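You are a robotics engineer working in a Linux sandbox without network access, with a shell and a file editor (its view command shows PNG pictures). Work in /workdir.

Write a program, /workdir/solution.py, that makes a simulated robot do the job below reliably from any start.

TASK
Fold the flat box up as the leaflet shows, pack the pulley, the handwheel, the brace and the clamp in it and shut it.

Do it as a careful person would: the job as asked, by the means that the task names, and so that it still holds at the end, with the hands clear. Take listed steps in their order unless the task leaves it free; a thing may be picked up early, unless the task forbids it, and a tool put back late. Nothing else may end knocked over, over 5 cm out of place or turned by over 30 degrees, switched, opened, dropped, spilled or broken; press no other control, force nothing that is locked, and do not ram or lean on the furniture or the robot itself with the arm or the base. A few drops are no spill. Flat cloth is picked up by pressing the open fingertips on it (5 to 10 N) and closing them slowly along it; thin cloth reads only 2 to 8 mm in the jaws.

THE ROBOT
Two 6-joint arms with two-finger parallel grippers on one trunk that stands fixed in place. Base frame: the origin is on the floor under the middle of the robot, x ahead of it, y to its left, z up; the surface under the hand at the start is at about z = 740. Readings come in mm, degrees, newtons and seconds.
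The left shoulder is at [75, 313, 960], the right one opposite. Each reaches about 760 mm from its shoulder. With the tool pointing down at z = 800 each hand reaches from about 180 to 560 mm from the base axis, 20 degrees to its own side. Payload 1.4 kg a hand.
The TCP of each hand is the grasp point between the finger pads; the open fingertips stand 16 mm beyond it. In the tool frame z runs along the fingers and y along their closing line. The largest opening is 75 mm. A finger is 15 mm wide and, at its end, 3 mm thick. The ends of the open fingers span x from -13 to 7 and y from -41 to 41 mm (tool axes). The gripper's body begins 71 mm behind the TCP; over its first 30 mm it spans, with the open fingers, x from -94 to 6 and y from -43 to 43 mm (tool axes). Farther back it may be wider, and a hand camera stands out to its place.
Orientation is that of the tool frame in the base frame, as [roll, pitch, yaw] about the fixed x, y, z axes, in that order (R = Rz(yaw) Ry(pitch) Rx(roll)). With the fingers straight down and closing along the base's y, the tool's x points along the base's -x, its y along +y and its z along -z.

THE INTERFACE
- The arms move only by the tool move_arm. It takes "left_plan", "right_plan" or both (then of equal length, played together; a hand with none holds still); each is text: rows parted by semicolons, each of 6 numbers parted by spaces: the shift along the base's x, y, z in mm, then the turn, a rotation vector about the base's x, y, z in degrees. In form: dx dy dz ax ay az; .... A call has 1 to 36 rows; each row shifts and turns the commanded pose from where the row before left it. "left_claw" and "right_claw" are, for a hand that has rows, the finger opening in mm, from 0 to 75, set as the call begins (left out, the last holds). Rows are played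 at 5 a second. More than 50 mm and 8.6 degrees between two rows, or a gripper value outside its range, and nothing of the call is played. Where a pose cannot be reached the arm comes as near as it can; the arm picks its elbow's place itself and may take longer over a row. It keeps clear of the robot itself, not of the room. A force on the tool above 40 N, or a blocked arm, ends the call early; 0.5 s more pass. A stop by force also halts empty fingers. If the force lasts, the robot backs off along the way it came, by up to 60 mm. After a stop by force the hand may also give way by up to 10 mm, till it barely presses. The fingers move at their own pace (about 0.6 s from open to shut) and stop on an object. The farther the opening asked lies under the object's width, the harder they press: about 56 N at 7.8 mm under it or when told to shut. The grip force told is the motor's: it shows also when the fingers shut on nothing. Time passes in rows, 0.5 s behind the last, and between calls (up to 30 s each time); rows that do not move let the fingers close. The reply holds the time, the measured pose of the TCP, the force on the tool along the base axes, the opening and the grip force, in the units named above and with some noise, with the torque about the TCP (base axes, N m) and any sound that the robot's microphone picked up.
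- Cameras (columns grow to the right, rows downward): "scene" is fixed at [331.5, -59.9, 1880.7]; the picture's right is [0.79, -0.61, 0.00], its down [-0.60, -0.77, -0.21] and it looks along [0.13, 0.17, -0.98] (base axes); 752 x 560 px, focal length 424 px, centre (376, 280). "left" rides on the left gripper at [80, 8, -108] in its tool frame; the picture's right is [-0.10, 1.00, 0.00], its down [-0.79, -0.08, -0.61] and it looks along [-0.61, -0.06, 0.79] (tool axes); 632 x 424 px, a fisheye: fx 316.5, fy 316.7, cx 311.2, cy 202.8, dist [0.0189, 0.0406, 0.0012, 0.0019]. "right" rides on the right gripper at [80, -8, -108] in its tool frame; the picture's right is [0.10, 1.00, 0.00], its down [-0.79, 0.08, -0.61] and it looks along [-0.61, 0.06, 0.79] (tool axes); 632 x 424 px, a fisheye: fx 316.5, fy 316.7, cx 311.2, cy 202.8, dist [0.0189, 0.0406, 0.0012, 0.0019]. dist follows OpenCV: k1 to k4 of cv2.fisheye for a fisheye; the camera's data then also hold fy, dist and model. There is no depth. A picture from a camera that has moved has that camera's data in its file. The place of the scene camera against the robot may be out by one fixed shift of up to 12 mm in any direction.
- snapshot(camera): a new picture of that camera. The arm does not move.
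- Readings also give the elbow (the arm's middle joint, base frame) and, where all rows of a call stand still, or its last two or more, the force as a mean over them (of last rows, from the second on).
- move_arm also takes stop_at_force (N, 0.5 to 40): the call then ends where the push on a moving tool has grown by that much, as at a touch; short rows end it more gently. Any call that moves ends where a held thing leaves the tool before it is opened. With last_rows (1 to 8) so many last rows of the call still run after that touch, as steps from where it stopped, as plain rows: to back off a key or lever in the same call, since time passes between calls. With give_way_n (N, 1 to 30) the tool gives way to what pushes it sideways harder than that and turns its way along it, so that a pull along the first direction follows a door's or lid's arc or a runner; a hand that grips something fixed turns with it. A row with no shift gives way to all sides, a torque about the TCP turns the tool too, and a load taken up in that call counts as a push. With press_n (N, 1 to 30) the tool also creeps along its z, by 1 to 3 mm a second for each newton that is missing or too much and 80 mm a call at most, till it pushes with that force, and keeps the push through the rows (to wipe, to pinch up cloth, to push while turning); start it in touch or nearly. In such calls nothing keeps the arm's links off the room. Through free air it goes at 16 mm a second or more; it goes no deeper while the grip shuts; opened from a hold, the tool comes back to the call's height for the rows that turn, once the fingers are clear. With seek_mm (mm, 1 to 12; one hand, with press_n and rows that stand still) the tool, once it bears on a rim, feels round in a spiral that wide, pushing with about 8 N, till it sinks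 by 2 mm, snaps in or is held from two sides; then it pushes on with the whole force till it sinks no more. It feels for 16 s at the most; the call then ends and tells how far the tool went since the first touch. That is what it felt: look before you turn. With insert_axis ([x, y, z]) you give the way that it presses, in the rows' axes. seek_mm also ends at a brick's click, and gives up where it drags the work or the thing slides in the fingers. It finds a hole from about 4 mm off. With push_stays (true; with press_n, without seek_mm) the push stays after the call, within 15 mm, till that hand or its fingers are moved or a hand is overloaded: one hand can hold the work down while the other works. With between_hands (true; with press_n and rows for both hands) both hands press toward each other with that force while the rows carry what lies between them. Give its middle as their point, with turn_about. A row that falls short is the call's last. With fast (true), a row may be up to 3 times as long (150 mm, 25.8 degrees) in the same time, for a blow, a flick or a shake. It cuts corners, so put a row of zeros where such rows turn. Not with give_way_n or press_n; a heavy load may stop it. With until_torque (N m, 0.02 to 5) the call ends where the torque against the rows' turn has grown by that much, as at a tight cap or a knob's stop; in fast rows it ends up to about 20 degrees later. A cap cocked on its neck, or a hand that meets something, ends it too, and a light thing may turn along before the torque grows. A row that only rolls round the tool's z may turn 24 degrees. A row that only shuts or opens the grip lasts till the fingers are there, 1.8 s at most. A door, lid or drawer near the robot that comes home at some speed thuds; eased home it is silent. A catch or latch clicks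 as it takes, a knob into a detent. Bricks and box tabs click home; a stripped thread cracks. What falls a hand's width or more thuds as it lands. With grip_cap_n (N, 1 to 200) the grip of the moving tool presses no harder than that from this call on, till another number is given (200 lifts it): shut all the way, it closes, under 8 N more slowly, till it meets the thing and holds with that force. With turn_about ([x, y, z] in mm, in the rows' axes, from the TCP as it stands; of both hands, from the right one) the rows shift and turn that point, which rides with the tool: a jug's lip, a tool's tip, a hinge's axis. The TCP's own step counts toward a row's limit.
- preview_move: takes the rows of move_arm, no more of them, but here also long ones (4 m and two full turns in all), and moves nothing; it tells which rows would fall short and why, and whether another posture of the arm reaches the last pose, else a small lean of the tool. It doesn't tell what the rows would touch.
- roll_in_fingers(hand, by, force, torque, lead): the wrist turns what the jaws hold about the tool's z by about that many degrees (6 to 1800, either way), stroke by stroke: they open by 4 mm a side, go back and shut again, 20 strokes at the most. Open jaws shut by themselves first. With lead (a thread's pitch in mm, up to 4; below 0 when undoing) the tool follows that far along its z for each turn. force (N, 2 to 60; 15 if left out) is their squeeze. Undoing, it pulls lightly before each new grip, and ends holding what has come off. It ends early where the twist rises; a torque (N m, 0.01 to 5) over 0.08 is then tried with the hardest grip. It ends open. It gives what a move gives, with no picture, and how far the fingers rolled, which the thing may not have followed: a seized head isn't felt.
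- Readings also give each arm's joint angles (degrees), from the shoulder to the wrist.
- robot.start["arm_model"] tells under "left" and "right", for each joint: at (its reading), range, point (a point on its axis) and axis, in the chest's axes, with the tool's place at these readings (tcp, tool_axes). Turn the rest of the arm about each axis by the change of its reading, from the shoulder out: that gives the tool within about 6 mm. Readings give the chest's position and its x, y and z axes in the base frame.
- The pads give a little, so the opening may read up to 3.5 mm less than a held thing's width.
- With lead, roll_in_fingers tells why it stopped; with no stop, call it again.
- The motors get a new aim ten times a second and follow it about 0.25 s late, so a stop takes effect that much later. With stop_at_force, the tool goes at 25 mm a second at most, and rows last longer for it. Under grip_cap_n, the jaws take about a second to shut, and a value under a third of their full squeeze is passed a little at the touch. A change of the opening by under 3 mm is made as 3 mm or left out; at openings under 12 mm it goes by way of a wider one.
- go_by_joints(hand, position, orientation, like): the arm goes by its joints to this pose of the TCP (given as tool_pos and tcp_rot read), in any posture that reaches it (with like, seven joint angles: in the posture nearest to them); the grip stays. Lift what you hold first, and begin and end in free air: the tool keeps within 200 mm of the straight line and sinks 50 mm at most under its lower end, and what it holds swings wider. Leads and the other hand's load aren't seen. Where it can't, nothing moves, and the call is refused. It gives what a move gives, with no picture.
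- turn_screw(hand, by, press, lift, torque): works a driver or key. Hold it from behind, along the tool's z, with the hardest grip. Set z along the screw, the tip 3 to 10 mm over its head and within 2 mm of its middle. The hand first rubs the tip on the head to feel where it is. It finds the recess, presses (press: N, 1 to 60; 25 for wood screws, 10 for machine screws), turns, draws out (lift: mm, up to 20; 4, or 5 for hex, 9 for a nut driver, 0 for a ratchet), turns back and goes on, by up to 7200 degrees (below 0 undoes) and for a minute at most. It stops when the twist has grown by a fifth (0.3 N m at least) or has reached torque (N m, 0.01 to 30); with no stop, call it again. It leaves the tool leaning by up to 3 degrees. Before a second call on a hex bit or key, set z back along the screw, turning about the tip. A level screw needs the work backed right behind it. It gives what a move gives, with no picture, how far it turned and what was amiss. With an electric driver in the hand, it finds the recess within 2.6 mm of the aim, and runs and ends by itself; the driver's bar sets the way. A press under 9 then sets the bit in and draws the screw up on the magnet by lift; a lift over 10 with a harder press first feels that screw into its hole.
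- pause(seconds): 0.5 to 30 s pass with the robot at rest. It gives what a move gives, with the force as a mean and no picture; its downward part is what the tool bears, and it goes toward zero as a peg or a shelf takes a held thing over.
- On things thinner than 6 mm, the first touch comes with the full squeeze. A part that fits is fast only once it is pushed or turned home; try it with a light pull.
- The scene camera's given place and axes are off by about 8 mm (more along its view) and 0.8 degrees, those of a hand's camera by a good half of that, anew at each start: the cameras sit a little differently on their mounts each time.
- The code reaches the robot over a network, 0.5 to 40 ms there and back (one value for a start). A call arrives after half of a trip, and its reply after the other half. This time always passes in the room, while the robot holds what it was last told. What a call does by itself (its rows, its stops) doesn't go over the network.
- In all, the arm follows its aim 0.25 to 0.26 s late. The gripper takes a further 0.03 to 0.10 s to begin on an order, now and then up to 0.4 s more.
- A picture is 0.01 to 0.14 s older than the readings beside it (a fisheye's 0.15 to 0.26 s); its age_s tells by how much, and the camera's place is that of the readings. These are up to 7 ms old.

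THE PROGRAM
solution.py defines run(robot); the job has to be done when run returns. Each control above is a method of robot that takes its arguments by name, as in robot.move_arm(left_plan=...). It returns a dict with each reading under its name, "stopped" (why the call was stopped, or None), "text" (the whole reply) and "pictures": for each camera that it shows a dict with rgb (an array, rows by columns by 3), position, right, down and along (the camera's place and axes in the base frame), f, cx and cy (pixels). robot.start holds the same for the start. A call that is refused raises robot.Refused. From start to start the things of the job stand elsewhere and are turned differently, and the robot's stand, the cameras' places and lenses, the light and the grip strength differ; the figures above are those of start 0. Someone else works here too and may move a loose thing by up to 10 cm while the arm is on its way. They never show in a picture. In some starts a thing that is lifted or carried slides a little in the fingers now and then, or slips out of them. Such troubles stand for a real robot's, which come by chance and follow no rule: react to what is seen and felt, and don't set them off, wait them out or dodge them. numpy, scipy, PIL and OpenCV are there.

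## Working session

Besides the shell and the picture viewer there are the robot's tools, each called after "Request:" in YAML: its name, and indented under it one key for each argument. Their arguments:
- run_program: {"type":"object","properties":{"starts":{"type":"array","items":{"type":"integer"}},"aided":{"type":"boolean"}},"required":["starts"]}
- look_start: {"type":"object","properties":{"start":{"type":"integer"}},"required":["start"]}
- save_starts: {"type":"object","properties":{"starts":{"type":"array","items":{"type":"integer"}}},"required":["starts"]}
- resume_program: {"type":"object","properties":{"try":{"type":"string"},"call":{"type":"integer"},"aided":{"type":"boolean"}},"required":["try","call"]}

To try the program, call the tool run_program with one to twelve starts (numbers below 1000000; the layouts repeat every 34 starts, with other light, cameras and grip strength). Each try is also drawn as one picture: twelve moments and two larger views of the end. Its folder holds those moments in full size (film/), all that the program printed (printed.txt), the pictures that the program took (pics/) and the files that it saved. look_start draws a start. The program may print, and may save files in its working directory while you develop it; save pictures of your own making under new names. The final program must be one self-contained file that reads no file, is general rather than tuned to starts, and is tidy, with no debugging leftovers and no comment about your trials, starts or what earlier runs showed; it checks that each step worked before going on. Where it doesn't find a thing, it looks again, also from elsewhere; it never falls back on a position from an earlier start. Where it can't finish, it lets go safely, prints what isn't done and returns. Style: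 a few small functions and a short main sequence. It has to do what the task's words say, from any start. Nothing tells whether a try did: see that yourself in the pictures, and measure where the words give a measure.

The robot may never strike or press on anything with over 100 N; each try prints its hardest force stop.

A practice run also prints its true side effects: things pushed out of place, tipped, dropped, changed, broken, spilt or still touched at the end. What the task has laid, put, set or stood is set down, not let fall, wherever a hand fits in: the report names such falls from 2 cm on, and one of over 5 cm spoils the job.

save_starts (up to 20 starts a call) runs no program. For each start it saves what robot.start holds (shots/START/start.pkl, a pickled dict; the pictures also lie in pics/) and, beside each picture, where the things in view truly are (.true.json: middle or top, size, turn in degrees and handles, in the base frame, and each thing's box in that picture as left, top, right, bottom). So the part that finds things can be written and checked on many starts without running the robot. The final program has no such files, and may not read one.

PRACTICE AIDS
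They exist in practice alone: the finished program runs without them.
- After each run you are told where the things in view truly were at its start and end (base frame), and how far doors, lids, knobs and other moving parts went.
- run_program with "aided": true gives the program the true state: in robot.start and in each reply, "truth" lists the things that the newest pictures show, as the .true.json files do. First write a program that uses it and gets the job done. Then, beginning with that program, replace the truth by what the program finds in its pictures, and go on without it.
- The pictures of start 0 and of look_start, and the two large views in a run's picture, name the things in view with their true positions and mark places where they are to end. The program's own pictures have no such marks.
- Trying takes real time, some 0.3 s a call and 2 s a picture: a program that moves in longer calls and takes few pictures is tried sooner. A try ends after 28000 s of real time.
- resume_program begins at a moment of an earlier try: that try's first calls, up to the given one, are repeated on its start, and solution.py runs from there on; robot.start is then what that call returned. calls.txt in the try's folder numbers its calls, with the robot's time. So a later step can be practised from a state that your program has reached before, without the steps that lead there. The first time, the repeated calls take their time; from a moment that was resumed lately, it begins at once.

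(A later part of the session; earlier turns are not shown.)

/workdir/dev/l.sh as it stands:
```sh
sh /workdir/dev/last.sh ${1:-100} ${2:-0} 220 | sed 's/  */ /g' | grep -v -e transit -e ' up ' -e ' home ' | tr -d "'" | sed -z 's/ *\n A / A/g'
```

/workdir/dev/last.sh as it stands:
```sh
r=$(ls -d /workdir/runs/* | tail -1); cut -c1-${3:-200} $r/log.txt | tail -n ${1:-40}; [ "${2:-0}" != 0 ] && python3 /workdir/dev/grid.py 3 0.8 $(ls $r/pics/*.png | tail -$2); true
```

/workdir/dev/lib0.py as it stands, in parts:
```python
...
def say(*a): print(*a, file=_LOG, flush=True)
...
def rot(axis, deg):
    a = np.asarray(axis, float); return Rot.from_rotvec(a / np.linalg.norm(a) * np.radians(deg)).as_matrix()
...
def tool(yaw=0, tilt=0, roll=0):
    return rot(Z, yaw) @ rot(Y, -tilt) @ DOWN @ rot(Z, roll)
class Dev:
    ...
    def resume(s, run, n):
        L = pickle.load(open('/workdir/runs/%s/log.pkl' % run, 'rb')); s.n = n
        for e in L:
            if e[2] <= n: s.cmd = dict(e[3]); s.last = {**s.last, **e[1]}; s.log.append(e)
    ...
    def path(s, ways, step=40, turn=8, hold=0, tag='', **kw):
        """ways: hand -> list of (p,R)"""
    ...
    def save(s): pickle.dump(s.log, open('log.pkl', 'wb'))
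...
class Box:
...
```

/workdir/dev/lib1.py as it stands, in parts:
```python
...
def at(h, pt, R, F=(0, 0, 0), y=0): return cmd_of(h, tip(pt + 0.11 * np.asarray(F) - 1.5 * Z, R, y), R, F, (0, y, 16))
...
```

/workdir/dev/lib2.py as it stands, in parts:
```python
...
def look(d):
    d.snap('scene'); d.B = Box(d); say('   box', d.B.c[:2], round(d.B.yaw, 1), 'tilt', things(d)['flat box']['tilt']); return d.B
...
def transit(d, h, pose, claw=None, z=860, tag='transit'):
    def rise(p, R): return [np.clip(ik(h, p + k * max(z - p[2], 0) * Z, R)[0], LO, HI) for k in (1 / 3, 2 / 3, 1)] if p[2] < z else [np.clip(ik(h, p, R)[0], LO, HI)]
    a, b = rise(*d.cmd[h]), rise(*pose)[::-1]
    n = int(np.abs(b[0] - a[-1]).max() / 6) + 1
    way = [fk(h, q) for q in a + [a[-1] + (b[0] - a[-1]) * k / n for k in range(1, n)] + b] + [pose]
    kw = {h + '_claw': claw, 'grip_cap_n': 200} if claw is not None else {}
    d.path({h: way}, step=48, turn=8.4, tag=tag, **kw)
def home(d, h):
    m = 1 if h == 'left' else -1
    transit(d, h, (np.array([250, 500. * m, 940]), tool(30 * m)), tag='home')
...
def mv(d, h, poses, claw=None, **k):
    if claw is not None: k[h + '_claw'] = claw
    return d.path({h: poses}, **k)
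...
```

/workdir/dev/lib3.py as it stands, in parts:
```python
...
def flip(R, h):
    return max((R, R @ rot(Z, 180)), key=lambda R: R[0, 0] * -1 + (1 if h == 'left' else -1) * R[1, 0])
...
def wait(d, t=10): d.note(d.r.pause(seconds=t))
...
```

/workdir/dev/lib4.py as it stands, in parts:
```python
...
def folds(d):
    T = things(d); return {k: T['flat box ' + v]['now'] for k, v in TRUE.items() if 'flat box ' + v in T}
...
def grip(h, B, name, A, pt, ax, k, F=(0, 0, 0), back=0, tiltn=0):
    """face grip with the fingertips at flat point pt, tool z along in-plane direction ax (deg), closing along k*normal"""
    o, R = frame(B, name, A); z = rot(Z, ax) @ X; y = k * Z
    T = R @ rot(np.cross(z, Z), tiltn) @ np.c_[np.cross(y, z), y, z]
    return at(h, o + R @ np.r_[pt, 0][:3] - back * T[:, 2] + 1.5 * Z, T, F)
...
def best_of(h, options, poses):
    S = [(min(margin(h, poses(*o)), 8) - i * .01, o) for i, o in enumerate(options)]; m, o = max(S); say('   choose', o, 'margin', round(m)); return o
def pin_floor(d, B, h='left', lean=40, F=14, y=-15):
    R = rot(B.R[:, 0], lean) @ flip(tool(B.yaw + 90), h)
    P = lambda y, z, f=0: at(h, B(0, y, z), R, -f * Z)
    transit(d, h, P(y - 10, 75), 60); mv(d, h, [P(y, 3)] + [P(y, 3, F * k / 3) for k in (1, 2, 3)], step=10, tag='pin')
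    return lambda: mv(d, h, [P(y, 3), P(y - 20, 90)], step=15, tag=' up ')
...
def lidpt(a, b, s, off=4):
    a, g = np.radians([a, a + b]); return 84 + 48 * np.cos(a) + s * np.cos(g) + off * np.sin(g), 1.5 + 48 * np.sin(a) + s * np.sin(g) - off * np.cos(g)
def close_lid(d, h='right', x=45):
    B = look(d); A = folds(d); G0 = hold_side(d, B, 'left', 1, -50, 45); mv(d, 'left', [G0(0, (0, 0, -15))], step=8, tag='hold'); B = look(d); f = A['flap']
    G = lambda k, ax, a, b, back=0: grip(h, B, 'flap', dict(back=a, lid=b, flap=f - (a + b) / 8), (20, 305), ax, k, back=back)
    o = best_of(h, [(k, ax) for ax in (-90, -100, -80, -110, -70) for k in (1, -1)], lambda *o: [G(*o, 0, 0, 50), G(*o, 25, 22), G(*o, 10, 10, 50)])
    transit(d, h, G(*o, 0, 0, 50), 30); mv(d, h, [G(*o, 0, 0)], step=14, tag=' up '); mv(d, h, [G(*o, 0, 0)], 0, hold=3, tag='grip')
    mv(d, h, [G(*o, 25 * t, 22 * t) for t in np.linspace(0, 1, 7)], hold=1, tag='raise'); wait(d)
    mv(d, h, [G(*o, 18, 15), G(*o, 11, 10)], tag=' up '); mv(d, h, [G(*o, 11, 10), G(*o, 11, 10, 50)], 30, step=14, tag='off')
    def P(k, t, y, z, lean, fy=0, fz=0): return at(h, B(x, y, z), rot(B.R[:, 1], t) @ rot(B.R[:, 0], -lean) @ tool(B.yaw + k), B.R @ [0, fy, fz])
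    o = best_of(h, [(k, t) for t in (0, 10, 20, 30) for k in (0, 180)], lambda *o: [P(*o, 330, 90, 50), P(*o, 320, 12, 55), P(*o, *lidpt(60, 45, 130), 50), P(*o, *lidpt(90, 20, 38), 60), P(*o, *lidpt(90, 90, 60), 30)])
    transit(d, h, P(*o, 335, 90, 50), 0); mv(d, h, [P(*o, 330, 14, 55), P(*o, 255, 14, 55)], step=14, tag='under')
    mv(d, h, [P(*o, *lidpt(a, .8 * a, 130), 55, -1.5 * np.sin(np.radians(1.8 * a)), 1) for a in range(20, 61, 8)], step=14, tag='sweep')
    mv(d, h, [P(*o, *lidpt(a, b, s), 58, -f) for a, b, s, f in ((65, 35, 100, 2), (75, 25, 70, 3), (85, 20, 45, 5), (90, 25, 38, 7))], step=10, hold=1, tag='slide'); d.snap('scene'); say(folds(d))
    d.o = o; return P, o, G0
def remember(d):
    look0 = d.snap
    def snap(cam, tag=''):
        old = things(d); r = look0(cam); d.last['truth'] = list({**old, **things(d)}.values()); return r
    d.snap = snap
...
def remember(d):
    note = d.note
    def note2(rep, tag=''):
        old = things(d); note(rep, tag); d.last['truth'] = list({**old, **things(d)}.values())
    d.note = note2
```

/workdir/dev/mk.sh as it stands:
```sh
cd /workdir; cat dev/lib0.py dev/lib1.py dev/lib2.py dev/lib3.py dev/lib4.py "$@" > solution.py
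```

```bash
cd /workdir; cat >> dev/lib4.py <<'E'
def raise_lid(d, h='right', top=70):
    B = look(d); A = folds(d); up = pin_floor(d, B); B = look(d); f = A['flap']
    G = lambda k, ax, g, back=0: grip(h, B, 'flap', dict(back=.8 * g, lid=.2 * g, flap=f), (0, 305), ax, k, back=back)
    o = best_of(h, [(k, ax) for ax in (-90, -100, -80, -110, -70) for k in (1, -1)], lambda *o: [G(*o, 0, 50), G(*o, top), G(*o, top / 2, 50)])
    transit(d, h, G(*o, 0, 50), 30); mv(d, h, [G(*o, 0)], step=14, tag=' up '); mv(d, h, [G(*o, 0)], 0, hold=3, tag='grip')
    mv(d, h, [G(*o, top * t) for t in np.linspace(0, 1, 9)], hold=1, tag='raise'); wait(d)
    mv(d, h, [G(*o, top * .75), G(*o, top / 2)], tag=' up '); mv(d, h, [G(*o, top / 2), G(*o, top / 2, 50)], 30, step=14, tag='off'); up(); home(d, 'left'); home(d, h)
def shut(d, h='right', x=0):
    B = look(d); A = folds(d); a0, b0 = A['back'], A['lid']
    def Q(y, z, lean, w=0, fy=0, fz=0):
        R = rot(B.R[:, 0], lean) @ flip(tool(B.yaw), 'left'); s = np.sign(R[:, 1] @ B.R[:, 1])
        return at('left', B(0, y, z), R, B.R @ [0, fy, fz], y=s * w / 2)
    transit(d, 'left', Q(-125, 60, 45), 0); mv(d, 'left', [Q(-100, 12, 45), Q(-92, 3, 45), Q(-92, 3, 45, 0, 0, -5), Q(-92, 3, 45, 0, 0, -10)], step=10, tag='fence')
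    def P(k, t, y, z, lean, fy=0, fz=0): return at(h, B(x, y, z), rot(B.R[:, 1], t) @ rot(B.R[:, 0], -lean) @ tool(B.yaw + k), B.R @ [0, fy, fz])
    y0, z0 = lidpt(a0, b0, 135)
    o = best_of(h, [(k, t) for t in (0, 10, 20, 30) for k in (0, 180)], lambda *o: [P(*o, y0 + 70, z0 + 20, 55), P(*o, *lidpt(75, 10, 105), 55), P(*o, *lidpt(90, 20, 38), 58), P(*o, *lidpt(90, 90, 60), 30)])
    transit(d, h, P(*o, y0 + 70, z0 + 20, 55), 0); mv(d, h, [P(*o, y0 + 20, z0, 55)], step=14, tag='behind')
    mv(d, h, [P(*o, *lidpt(a, b, s), 56, -f) for a, b, s, f in ((a0, b0, 135, 0), ((a0 + 75) / 2, 6, 122, 1), (75, 10, 105, 2), (85, 15, 75, 3), (90, 20, 50, 4), (90, 25, 40, 5))], step=10, hold=1, tag='slide'); B = look(d)
    mv(d, h, [P(*o, *lidpt(90, b, 42), lean, fy, fz) for b, lean, fy, fz in ((35, 55, -6, -3), (45, 52, -6, -4), (55, 50, -6, -5), (65, 50, -5, -6), (70, 50, -2, -6))], step=4, hold=1, tag='fold')
    B = look(d); say(folds(d))
    mv(d, 'left', [Q(-92, 3, 45), Q(-130, 60, 40), Q(-100, 150, 30)], step=20, tag=' up ')
    mv(d, 'left', [Q(-50, 135, 28, 75), Q(-47, 99, 28, 75, 0, -1.5)], 75, step=10, tag='take')
    mv(d, h, [P(*o, 60, 80, 50), P(*o, 110, 70, 50), P(*o, 105, 38, 50)], step=14, tag='round'); B = look(d); say(folds(d))
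    mv(d, h, [P(*o, 90, 38, 50, -1)], step=8, tag='rear')
    for y, z, lean, f in ((-40, 93, 8, 0), (-20, 84, 5, 1), (-8, 80, 5, 4), (4, 76, 5, 7)):
        d.path({'left': [Q(y, z, lean, 75, f, -2)], h: [P(*o, 88, 38, 50, -max(f, 1))]}, step=6, hold=1, tag='die')
    d.snap('scene'); B = look(d); say(folds(d))
    mv(d, 'left', [Q(2, 68, 3, 75, 7, -3), Q(0, 60, 2, 75, 6, -5)], step=4, hold=1, tag='tuck')
    d.path({'left': [Q(-25, 62, 0, 75, -1, -4)], h: [P(*o, 88, 38, 50, -1)]}, step=6, tag='out')
    mv(d, 'left', [Q(-30, 50, 0, 75, 0, -8), Q(-30, 47, 0, 75, 0, -12)], step=4, hold=1, tag='home!'); wait(d); look(d); say(folds(d))
    mv(d, 'left', [Q(-30, 52, 0, 75), Q(-30, 110, 0, 75)], step=8, tag='off'); mv(d, h, [P(*o, 120, 45, 50), P(*o, 140, 120, 40)], step=12, tag='off')
    home(d, 'left'); home(d, h); look(d); say(folds(d)); wait(d, 30); d.snap('scene'); say(folds(d))
E
cat > dev/e34.py <<'E'
def run(robot):
    d = Dev(robot); d.resume('063_start5', 417); d.B = B = Box(d); h = 'right'; remember(d)
    raise_lid(d); shut(d)
    d.save()
E
sh dev/mk.sh dev/e34.py
```

```text
(no output)
```

Request:
resume_program:
  try: "063_start5"
  call: 417
  aided: true

```text
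start 5: the program ran to its end; ended at 1090 s after 46 calls; force stops 0; side effects: order tray was pushed out of place; picture: runs/069_start5/film.png
truly, at the start (base frame, mm): flat box middle [483.0, -30.0, 741.0], turned 174.0 degrees; pulley middle [395.0, 237.0, 753.0], turned 27.0 degrees; flat box inside top [483.0, -31.0, 743.0], turned 174.0 degrees; handwheel middle [465.0, 272.0, 753.0], turned 37.0 degrees; brace middle [360.0, 306.0, 753.0], turned 19.0 degrees; clamp middle [429.0, 342.0, 753.0], turned 52.0 degrees; order tray middle [412.0, 289.0, 745.0], turned 27.0 degrees; flat box right side middle [363.0, -16.0, 741.0], turned to 0.0 degrees (shut 90.0, open 0.0); flat box right back ear middle [351.0, -123.0, 741.0], turned to 0.0 degrees (shut 90.0, open 0.0); flat box right front ear middle [375.0, 93.0, 741.0], turned to -0.0 degrees (shut 90.0, open 0.0); flat box right lid wing middle [349.0, -230.0, 741.0], turned to 0.0 degrees (shut 90.0, open 0.0); flat box inner wall middle [501.0, 132.0, 741.0], turned to 0.0 degrees (shut 90.0, open 0.0); flat box back wall middle [471.0, -137.0, 741.0], turned to -0.0 degrees (shut 90.0, open 0.0); flat box wall top middle [498.0, 105.0, 741.0], turned to -0.0 degrees (shut 90.0, open 0.0); flat box front wall middle [495.0, 78.0, 741.0], turned to -0.0 degrees (shut 90.0, open 0.0); flat box lid middle [459.0, -240.0, 741.0], turned to 0.0 degrees (shut 90.0, open 0.0)
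truly, at the end (base frame, mm): flat box middle [421.0, 194.0, 741.0], turned -170.0 degrees; pulley middle [376.0, 320.0, 753.0], turned 10.0 degrees; flat box inside top [421.0, 193.0, 743.0], turned -170.0 degrees; handwheel middle [452.0, 334.0, 753.0], turned 20.0 degrees; brace middle [362.0, 397.0, 753.0], turned 2.0 degrees; clamp middle [438.0, 410.0, 753.0], turned 35.0 degrees; order tray middle [407.0, 365.0, 745.0], turned 10.0 degrees; folded teal t-shirt middle [461.0, -641.0, 771.0], turned -89.0 degrees; flat box wall top middle [407.0, 274.0, 790.0], turned to 80.2 degrees (shut 90.0, open 0.0); folded teal t-shirt middle [470.0, -637.0, 750.0], turned -91.0 degrees; flat box front wall middle [406.0, 277.0, 766.0], turned to 89.5 degrees (shut 90.0, open 0.0); flat box inner wall middle [408.0, 270.0, 767.0], turned to 98.9 degrees (shut 90.0, open 0.0); flat box right side middle [325.0, 178.0, 766.0], turned to 88.7 degrees (shut 90.0, open 0.0); flat box left side middle [517.0, 211.0, 766.0], turned to 88.8 degrees (shut 90.0, open 0.0); fan carrier middle [636.0, 639.0, 764.0], turned 0.0 degrees
truly, parts that move: flat box right side turns from 90 (shut) to 0 (open) degrees: 0 at the start, 0 to 88.8 on the way, 88.7 at the end; flat box right back ear turns from 90 (shut) to 0 (open) degrees: 0 at the start, 0 to 87.5 on the way, 85.4 at the end; flat box right front ear turns from 90 (shut) to 0 (open) degrees: -0 at the start, -0 to -0 on the way, -0 at the end; flat box right lid wing turns from 90 (shut) to 0 (open) degrees: 0 at the start, 0 to 88.5 on the way, 88.3 at the end; flat box inner wall turns from 90 (shut) to 0 (open) degrees: 0 at the start, 0 to 98.9 on the way, 98.9 at the end; flat box back wall turns from 90 (shut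) to 0 (open) degrees: -0 at the start, -0 to 66 on the way, 38.8 at the end; flat box wall top turns from 90 (shut) to 0 (open) degrees: -0 at the start, -0 to 80.7 on the way, 80.2 at the end; flat box front wall turns from 90 (shut) to 0 (open) degrees: -0 at the start, -0 to 90.6 on the way, 89.5 at the end
```

```bash
cd /workdir; sh dev/l.sh 200 | cut -c1-220; tail -1 runs/069*/calls.txt | cut -c1-60
```

```text
 box [417. -89.] 178.0 tilt 0
420 pin l tip [ -2 -16 2] F [ -4 4 -25] w 59.0 g 0 {lid: -2.0}
 box [418.8 -91. ] 177.6 tilt 0
 choose (1, -110) margin 8
424 grip r tip [ 0 297 15] F [1 0 0] w 2.2 g 58 {lid flap: 55.1}
425 raise r tip [ -2 153 201] F [-5 -1 2] w 2.2 g 58 {lid flap: 52.0, lid: 12.6, back wall: 60.7}
428 off r tip [ 16 253 177] F [1 0 1] w 29.9 g 0 {back wall: 14.2}
 box [419.6 -95.2] 177.8 tilt 0
434 fence l tip [ -1 -94 -1] F [ -3 3 -11] w 0.0 g 39 
 choose (180, 30) margin 8
436 behind r tip [ 0 284 37] F [ 3 -4 1] w 0.0 g 44 
437 slide r tip [ 2 67 91] F [ 1 -2 -2] w 0.0 g 44 {back wall: 37.0}
 box [421.6 -80.2] -177.9 tilt 27
439 fold r tip [ 3 50 59] F [-3 0 -1] w 0.0 g 44 {lid: 1.7, back wall: 39.3}
 box [422.4 -77. ] 179.2 tilt 36
{front: 89.5, top: 80.3, inner: 98.7, back: 39.3, lid: 1.7, flap: 54.4, sideR: 88.7, sideL: 88.7, wingR: 88.4, wingL: 88.2, fearL: 89.6, bearR: 85.5, bearL: 85.5}
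442 take l tip [ -10 -118 65] F [ 0 19 -5] w 73.8 g 0 {lid: 2.9, back wall: 64.2, front wall: 90.6, left front ear: 90.8}
443 round r tip [ -1 106 37] F [-3 -1 -2] w 0.0 g 44 {lid: 1.7, right back ear: 85.6, back wall: 36.4, front wall: 89.5, left back ear: 85.5}
 box [437.8 12.6] 167.2 tilt 0
{front: 89.5, top: 80.2, inner: 98.9, back: 36.4, lid: 1.7, flap: 54.3, sideR: 88.8, sideL: 88.7, wingR: 88.3, wingL: 88.2, fearL: 90.8, bearR: 85.6, bearL: 85.5}
445 rear r tip [-2 88 39] F [3 0 4] w 0.0 g 44 {lid: 3.4, back wall: 40.9}
446 die l tip [ -2 -77 84] F [-5 0 -1] w 74.9 g 0 
446 die r tip [-1 87 39] F [ 1 -1 1] w 0.0 g 44 
447 die l tip [ -2 -56 77] F [3 0 1] w 74.9 g 0 
447 die r tip [-1 87 39] F [1 0 0] w 0.0 g 44 
448 die l tip [ -3 -35 74] F [-6 0 0] w 74.9 g 0 {back wall: 42.0}
448 die r tip [-2 83 43] F [1 0 0] w 0.0 g 45 
449 die l tip [ -5 -14 72] F [ 1 0 -1] w 74.9 g 0 
449 die r tip [-1 79 47] F [-2 -1 -1] w 0.0 g 44 
 box [434.6 96.8] 179.7 tilt 0
{front: 89.5, top: 80.2, inner: 98.9, back: 43.0, lid: 3.3, flap: 54.8, sideR: 88.7, sideL: 88.8, wingR: 88.3, wingL: 88.1, fearL: 90.8, bearR: 85.5, bearL: 85.3}
452 tuck l tip [ -7 -20 56] F [ 0 0 -1] w 74.9 g 0 {back wall: 43.1, left front ear: 89.6}
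453 out l tip [ -2 -66 56] F [ 3 -1 0] w 74.9 g 0 {back wall: 41.3}
453 out r tip [-2 86 41] F [-1 -3 1] w 0.0 g 44 
454 home! l tip [ -6 -72 36] F [-5 2 -2] w 74.9 g 0 
 box [421.2 194.4] -170.1 tilt 0
{front: 89.5, top: 80.2, inner: 98.9, back: 41.3, lid: 4.2, flap: 55.1, sideR: 88.7, sideL: 88.8, wingR: 88.3, wingL: 88.1, fearL: 89.6, bearR: 85.4, bearL: 85.3}
457 off l tip [-10 32 107] F [ 0 -1 2] w 74.9 g 0 
458 off r tip [ 29 236 118] F [ 0 -1 2] w 0.0 g 44 {back wall: 38.7}
 box [421. 194.4] -170.2 tilt 0
{front: 89.5, top: 80.2, inner: 98.9, back: 38.8, lid: 2.5, flap: 55.1, sideR: 88.7, sideL: 88.8, wingR: 88.3, wingL: 88.1, fearL: 89.6, bearR: 85.4, bearL: 85.3}
{front: 89.5, top: 80.2, inner: 98.9, back: 38.8, lid: 2.5, flap: 55.1, sideR: 88.7, sideL: 88.8, wingR: 88.3, wingL: 88.1, fearL: 89.6, bearR: 85.4, bearL: 85.3}
463 1089.8 s snapshot
```

```bash
cd /workdir; cat >> dev/lib4.py <<'E'
class Fail(Exception): pass
def need(ok, what):
    if not ok: say('FAIL', what); raise Fail(what)
def stand_lid(d, h='right', x=0):
    B = look(d); up = pin_floor(d, B, y=-22, lean=45); B = look(d)
    def P(k, t, y, z, lean, fy=0, fz=0): return at(h, B(x, y, z), rot(B.R[:, 1], t) @ rot(B.R[:, 0], -lean) @ tool(B.yaw + k), B.R @ [0, fy, fz])
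    o = best_of(h, [(k, t) for t in (0, 10, 20, 30) for k in (0, 180)], lambda *o: [P(*o, 350, 60, 50), P(*o, 330, 6, 55), P(*o, *lidpt(75, 10, 105), 55), P(*o, *lidpt(90, 20, 38), 58)])
    transit(d, h, P(*o, 350, 60, 50), 0); mv(d, h, [P(*o, 335, 7, 55), P(*o, 302, 7, 55), P(*o, 300, 7, 55, -2)], step=14, tag='under')
    mv(d, h, [P(*o, *lidpt(a, b, s), 55, -f) for a, b, s, f in ((8, 0, 163, 2), (18, 0, 158, 2), (30, 2, 145, 2), (45, 4, 132, 1))], step=10, tag='rise')
    mv(d, h, [P(*o, *lidpt(a, b, s), 55, -f) for a, b, s, f in ((60, 7, 120, 1), (75, 10, 105, 2), (85, 15, 75, 3), (90, 20, 50, 4), (90, 25, 42, 5))], step=10, hold=1, tag='slide'); wait(d)
    mv(d, h, [P(*o, *lidpt(a, b, s), 55) for a, b, s in ((80, 12, 70), (65, 8, 110), (52, 6, 135))] + [P(*o, 290, 140, 50)], step=14, tag='back'); up(); home(d, 'left'); home(d, h); look(d); say(folds(d))
E
python3 - <<'E'
s=open('/workdir/dev/lib4.py').read()
s=s.replace("""tag='slide'); B = look(d)
    mv(d, h, [P(*o, *lidpt(90, b, 42), lean""","""tag='slide'); B = look(d); need(folds(d)['back'] > 80, 'back')
    mv(d, h, [P(*o, *lidpt(90, b, 42), lean""").replace("""    mv(d, h, [P(*o, 90, 38, 50, -1)], step=8, tag='rear')""","""    need(folds(d)['lid'] > 60, 'lid'); mv(d, h, [P(*o, 90, 38, 50, -1)], step=8, tag='rear')""").replace("""    mv(d, 'left', [Q(2, 68""","""    need(folds(d)['flap'] > 93, 'flap'); mv(d, 'left', [Q(2, 68""")
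open('/workdir/dev/lib4.py','w').write(s)
E
cat > dev/e34.py <<'E'
def run(robot):
    d = Dev(robot); d.resume('063_start5', 417); d.B = B = Box(d); h = 'right'; remember(d)
    try: stand_lid(d); shut(d)
    except Fail: pass
    d.save()
E
sh dev/mk.sh dev/e34.py
```

```text
(no output)
```

Request:
resume_program:
  try: "063_start5"
  call: 417
  aided: true

```text
start 5: the program ran to its end; ended at 1007 s after 21 calls; force stops 0; side effects: flatbox front is still touched; flatbox back is still touched; picture: runs/070_start5/film.png
truly, at the start (base frame, mm): flat box middle [483.0, -30.0, 741.0], turned 174.0 degrees; pulley middle [395.0, 237.0, 753.0], turned 27.0 degrees; flat box inside top [483.0, -31.0, 743.0], turned 174.0 degrees; handwheel middle [465.0, 272.0, 753.0], turned 37.0 degrees; brace middle [360.0, 306.0, 753.0], turned 19.0 degrees; clamp middle [429.0, 342.0, 753.0], turned 52.0 degrees; order tray middle [412.0, 289.0, 745.0], turned 27.0 degrees; flat box right side middle [363.0, -16.0, 741.0], turned to 0.0 degrees (shut 90.0, open 0.0); flat box right back ear middle [351.0, -123.0, 741.0], turned to 0.0 degrees (shut 90.0, open 0.0); flat box right front ear middle [375.0, 93.0, 741.0], turned to -0.0 degrees (shut 90.0, open 0.0); flat box right lid wing middle [349.0, -230.0, 741.0], turned to 0.0 degrees (shut 90.0, open 0.0); flat box inner wall middle [501.0, 132.0, 741.0], turned to 0.0 degrees (shut 90.0, open 0.0); flat box back wall middle [471.0, -137.0, 741.0], turned to -0.0 degrees (shut 90.0, open 0.0); flat box wall top middle [498.0, 105.0, 741.0], turned to -0.0 degrees (shut 90.0, open 0.0); flat box front wall middle [495.0, 78.0, 741.0], turned to -0.0 degrees (shut 90.0, open 0.0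); flat box lid middle [459.0, -240.0, 741.0], turned to 0.0 degrees (shut 90.0, open 0.0)
truly, at the end (base frame, mm): flat box middle [419.0, -75.0, 775.0], turned 179.0 degrees; pulley middle [395.0, 237.0, 753.0], turned 27.0 degrees; flat box inside top [419.0, -76.0, 777.0], turned 179.0 degrees; handwheel middle [465.0, 272.0, 753.0], turned 37.0 degrees; brace middle [360.0, 306.0, 753.0], turned 19.0 degrees; clamp middle [429.0, 342.0, 753.0], turned 52.0 degrees; flat box front wall middle [421.0, 12.0, 763.0], turned to 89.5 degrees (shut 90.0, open 0.0); flat box inner wall middle [421.0, 6.0, 767.0], turned to 98.3 degrees (shut 90.0, open 0.0); flat box back wall middle [417.0, -156.0, 832.0], turned to 58.9 degrees (shut 90.0, open 0.0); flat box wall top middle [421.0, 18.0, 787.0], turned to 80.7 degrees (shut 90.0, open 0.0); flat box right back ear middle [347.0, -139.0, 830.0], turned to 86.8 degrees (shut 90.0, open 0.0); flat box lid middle [417.0, -166.0, 935.0], turned to 2.5 degrees (shut 90.0, open 0.0); flat box right lid wing middle [325.0, -146.0, 940.0], turned to 88.4 degrees (shut 90.0, open 0.0); flat box left side middle [516.0, -68.0, 797.0], turned to 88.7 degrees (shut 90.0, open 0.0); flat box right side middle [322.0, -64.0, 797.0], turned to 88.7 degrees (shut 90.0, open 0.0); flat box left lid wing middle [510.0, -150.0, 940.0], turned to 88.2 degrees (shut 90.0, open 0.0)
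truly, parts that move: flat box right side turns from 90 (shut) to 0 (open) degrees: 0 at the start, 0 to 88.7 on the way, 88.7 at the end; flat box right back ear turns from 90 (shut) to 0 (open) degrees: 0 at the start, 0 to 90.1 on the way, 86.8 at the end; flat box right front ear turns from 90 (shut) to 0 (open) degrees: -0 at the start, -0 to -0 on the way, -0 at the end; flat box right lid wing turns from 90 (shut) to 0 (open) degrees: 0 at the start, 0 to 88.5 on the way, 88.4 at the end; flat box inner wall turns from 90 (shut) to 0 (open) degrees: 0 at the start, 0 to 98.3 on the way, 98.3 at the end; flat box back wall turns from 90 (shut) to 0 (open) degrees: -0 at the start, -0 to 90.5 on the way, 58.9 at the end; flat box wall top turns from 90 (shut) to 0 (open) degrees: -0 at the start, -0 to 80.7 on the way, 80.7 at the end; flat box front wall turns from 90 (shut) to 0 (open) degrees: -0 at the start, -0 to 89.5 on the way, 89.5 at the end
```

```bash
cd /workdir; sh dev/l.sh 200 | cut -c1-220; tail -1 runs/070*/calls.txt | cut -c1-60
```

```text
 box [417. -89.] 178.0 tilt 0
420 pin l tip [ -3 -17 3] F [ -2 0 -17] w 59.4 g 0 {lid: -2.2}
 box [417.8 -90.2] 177.9 tilt 0
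 choose (180, 30) margin 8
423 under r tip [ 0 297 8] F [ 3 -3 2] w 0.0 g 42 
424 rise r tip [ 0 209 131] F [ 2 -3 2] w 0.0 g 42 {lid: 9.3}
425 slide r tip [ 1 67 94] F [ 0 -3 -2] w 0.0 g 42 {lid: 20.0, right back ear: 90.0, back wall: 90.5}
427 back r tip [ -2 291 139] F [-3 4 -1] w 0.0 g 42 {right back ear: 85.6, back wall: 42.4}
 box [417.8 -89.8] 177.9 tilt 0
{front: 89.5, top: 80.7, inner: 98.3, back: 42.4, lid: 0.2, flap: 56.7, sideR: 88.7, sideL: 88.7, wingR: 88.4, wingL: 88.2, fearL: 89.6, bearR: 85.6, bearL: 85.5}
 box [417.8 -89.8] 177.9 tilt 0
434 fence l tip [ -1 -94 -1] F [ -2 1 -12] w 0.0 g 40 
 choose (180, 30) margin 8
436 behind r tip [ -1 244 120] F [ 3 -3 1] w 0.0 g 42 
437 slide r tip [ 3 68 91] F [-1 -1 -1] w 0.0 g 42 {lid: 2.5, right back ear: 86.8, back wall: 58.9, left back ear: 86.9}
 box [418.6 -77.8] -179.0 tilt 24
FAIL back
438 1006.7 s snapshot
```

```bash
cd /workdir; python3 - <<'E'
s=open('/workdir/dev/lib4.py').read()
s=s.replace("((a0, b0, 135, 0), ((a0 + 75) / 2, 6, 122, 1), (75, 10, 105, 2), (85, 15, 75, 3), (90, 20, 50, 4), (90, 25, 40, 5))","((a0, b0, 135, 0), (57, max(b0, 5), 105, 1), (60, max(b0, 6), 60, 1), (65, max(b0, 7), 25, 2), (78, max(b0, 8), 25, 4), (90, 14, 28, 5), (90, 25, 36, 6))").replace("lidpt(a, b, s), 56, -f)","lidpt(a, b, s), 58, -f)")
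s=s.replace("(90, 20, 50, 4), (90, 25, 42, 5))]","(90, 20, 55, 4), (90, 35, 55, 5))]")
open('/workdir/dev/lib4.py','w').write(s)
E
sh dev/mk.sh dev/e34.py
```

```text
(no output)
```

Request:
resume_program:
  try: "063_start5"
  call: 417
  aided: true

```text
start 5: the program ran to its end; ended at 1007 s after 21 calls; force stops 0; side effects: flatbox front is still touched; flatbox back is still touched; picture: runs/071_start5/film.png
truly, at the start (base frame, mm): flat box middle [483.0, -30.0, 741.0], turned 174.0 degrees; pulley middle [395.0, 237.0, 753.0], turned 27.0 degrees; flat box inside top [483.0, -31.0, 743.0], turned 174.0 degrees; handwheel middle [465.0, 272.0, 753.0], turned 37.0 degrees; brace middle [360.0, 306.0, 753.0], turned 19.0 degrees; clamp middle [429.0, 342.0, 753.0], turned 52.0 degrees; order tray middle [412.0, 289.0, 745.0], turned 27.0 degrees; flat box right side middle [363.0, -16.0, 741.0], turned to 0.0 degrees (shut 90.0, open 0.0); flat box right back ear middle [351.0, -123.0, 741.0], turned to 0.0 degrees (shut 90.0, open 0.0); flat box right front ear middle [375.0, 93.0, 741.0], turned to -0.0 degrees (shut 90.0, open 0.0); flat box right lid wing middle [349.0, -230.0, 741.0], turned to 0.0 degrees (shut 90.0, open 0.0); flat box inner wall middle [501.0, 132.0, 741.0], turned to 0.0 degrees (shut 90.0, open 0.0); flat box back wall middle [471.0, -137.0, 741.0], turned to -0.0 degrees (shut 90.0, open 0.0); flat box wall top middle [498.0, 105.0, 741.0], turned to -0.0 degrees (shut 90.0, open 0.0); flat box front wall middle [495.0, 78.0, 741.0], turned to -0.0 degrees (shut 90.0, open 0.0); flat box lid middle [459.0, -240.0, 741.0], turned to 0.0 degrees (shut 90.0, open 0.0)
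truly, at the end (base frame, mm): flat box middle [420.0, -76.0, 775.0], turned 179.0 degrees; pulley middle [395.0, 237.0, 753.0], turned 27.0 degrees; flat box inside top [420.0, -77.0, 777.0], turned 179.0 degrees; handwheel middle [465.0, 272.0, 753.0], turned 37.0 degrees; brace middle [360.0, 306.0, 753.0], turned 19.0 degrees; clamp middle [429.0, 342.0, 753.0], turned 52.0 degrees; flat box front wall middle [421.0, 11.0, 764.0], turned to 89.5 degrees (shut 90.0, open 0.0); flat box inner wall middle [421.0, 5.0, 768.0], turned to 98.3 degrees (shut 90.0, open 0.0); flat box back wall middle [418.0, -157.0, 831.0], turned to 59.6 degrees (shut 90.0, open 0.0); flat box wall top middle [422.0, 17.0, 788.0], turned to 80.7 degrees (shut 90.0, open 0.0); flat box right back ear middle [349.0, -141.0, 829.0], turned to 86.9 degrees (shut 90.0, open 0.0); flat box lid middle [419.0, -154.0, 934.0], turned to 12.0 degrees (shut 90.0, open 0.0); flat box right lid wing middle [327.0, -133.0, 936.0], turned to 88.4 degrees (shut 90.0, open 0.0); flat box left side middle [517.0, -69.0, 796.0], turned to 88.7 degrees (shut 90.0, open 0.0); flat box right side middle [323.0, -65.0, 797.0], turned to 88.7 degrees (shut 90.0, open 0.0); flat box left lid wing middle [512.0, -137.0, 935.0], turned to 88.2 degrees (shut 90.0, open 0.0)
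truly, parts that move: flat box right side turns from 90 (shut) to 0 (open) degrees: 0 at the start, 0 to 88.7 on the way, 88.7 at the end; flat box right back ear turns from 90 (shut) to 0 (open) degrees: 0 at the start, 0 to 90.1 on the way, 86.9 at the end; flat box right front ear turns from 90 (shut) to 0 (open) degrees: -0 at the start, -0 to -0 on the way, -0 at the end; flat box right lid wing turns from 90 (shut) to 0 (open) degrees: 0 at the start, 0 to 88.5 on the way, 88.4 at the end; flat box inner wall turns from 90 (shut) to 0 (open) degrees: 0 at the start, 0 to 98.3 on the way, 98.3 at the end; flat box back wall turns from 90 (shut) to 0 (open) degrees: -0 at the start, -0 to 90.5 on the way, 59.6 at the end; flat box wall top turns from 90 (shut) to 0 (open) degrees: -0 at the start, -0 to 80.7 on the way, 80.7 at the end; flat box front wall turns from 90 (shut) to 0 (open) degrees: -0 at the start, -0 to 89.5 on the way, 89.5 at the end
```

```bash
cd /workdir; sh dev/l.sh 200 | cut -c1-220; tail -1 runs/071*/calls.txt | cut -c1-60
```

```text
 box [417. -89.] 178.0 tilt 0
420 pin l tip [ -3 -19 3] F [ -2 0 -18] w 59.4 g 0 {lid: -2.1}
 box [418.2 -90.2] 177.9 tilt 0
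 choose (180, 30) margin 8
423 under r tip [ 1 297 8] F [ 3 -4 3] w 0.0 g 43 
424 rise r tip [ 0 208 131] F [ 2 -4 1] w 0.0 g 42 {lid: 9.3}
425 slide r tip [ 2 53 101] F [ 1 -2 0] w 0.0 g 42 {lid: 30.4, right back ear: 90.1, back wall: 90.5}
427 back r tip [ -1 291 139] F [-3 3 0] w 0.0 g 42 {right back ear: 85.6, back wall: 44.2}
 box [418.2 -90.2] 177.9 tilt 0
{front: 89.5, top: 80.7, inner: 98.3, back: 44.2, lid: 10.6, flap: 56.7, sideR: 88.7, sideL: 88.7, wingR: 88.4, wingL: 88.2, fearL: 89.6, bearR: 85.6, bearL: 85.5}
 box [418.2 -90.2] 177.9 tilt 0
434 fence l tip [ -1 -94 -1] F [ -1 2 -11] w 0.0 g 39 
 choose (180, 30) margin 8
436 behind r tip [ -1 222 140] F [ 2 -3 0] w 0.0 g 42 
437 slide r tip [ 4 68 87] F [ 2 -1 1] w 0.0 g 42 {lid: 12.0, right back ear: 86.9, back wall: 59.6, left back ear: 86.9}
 box [419.4 -78.8] -178.9 tilt 23
FAIL back
438 1006.6 s snapshot
```

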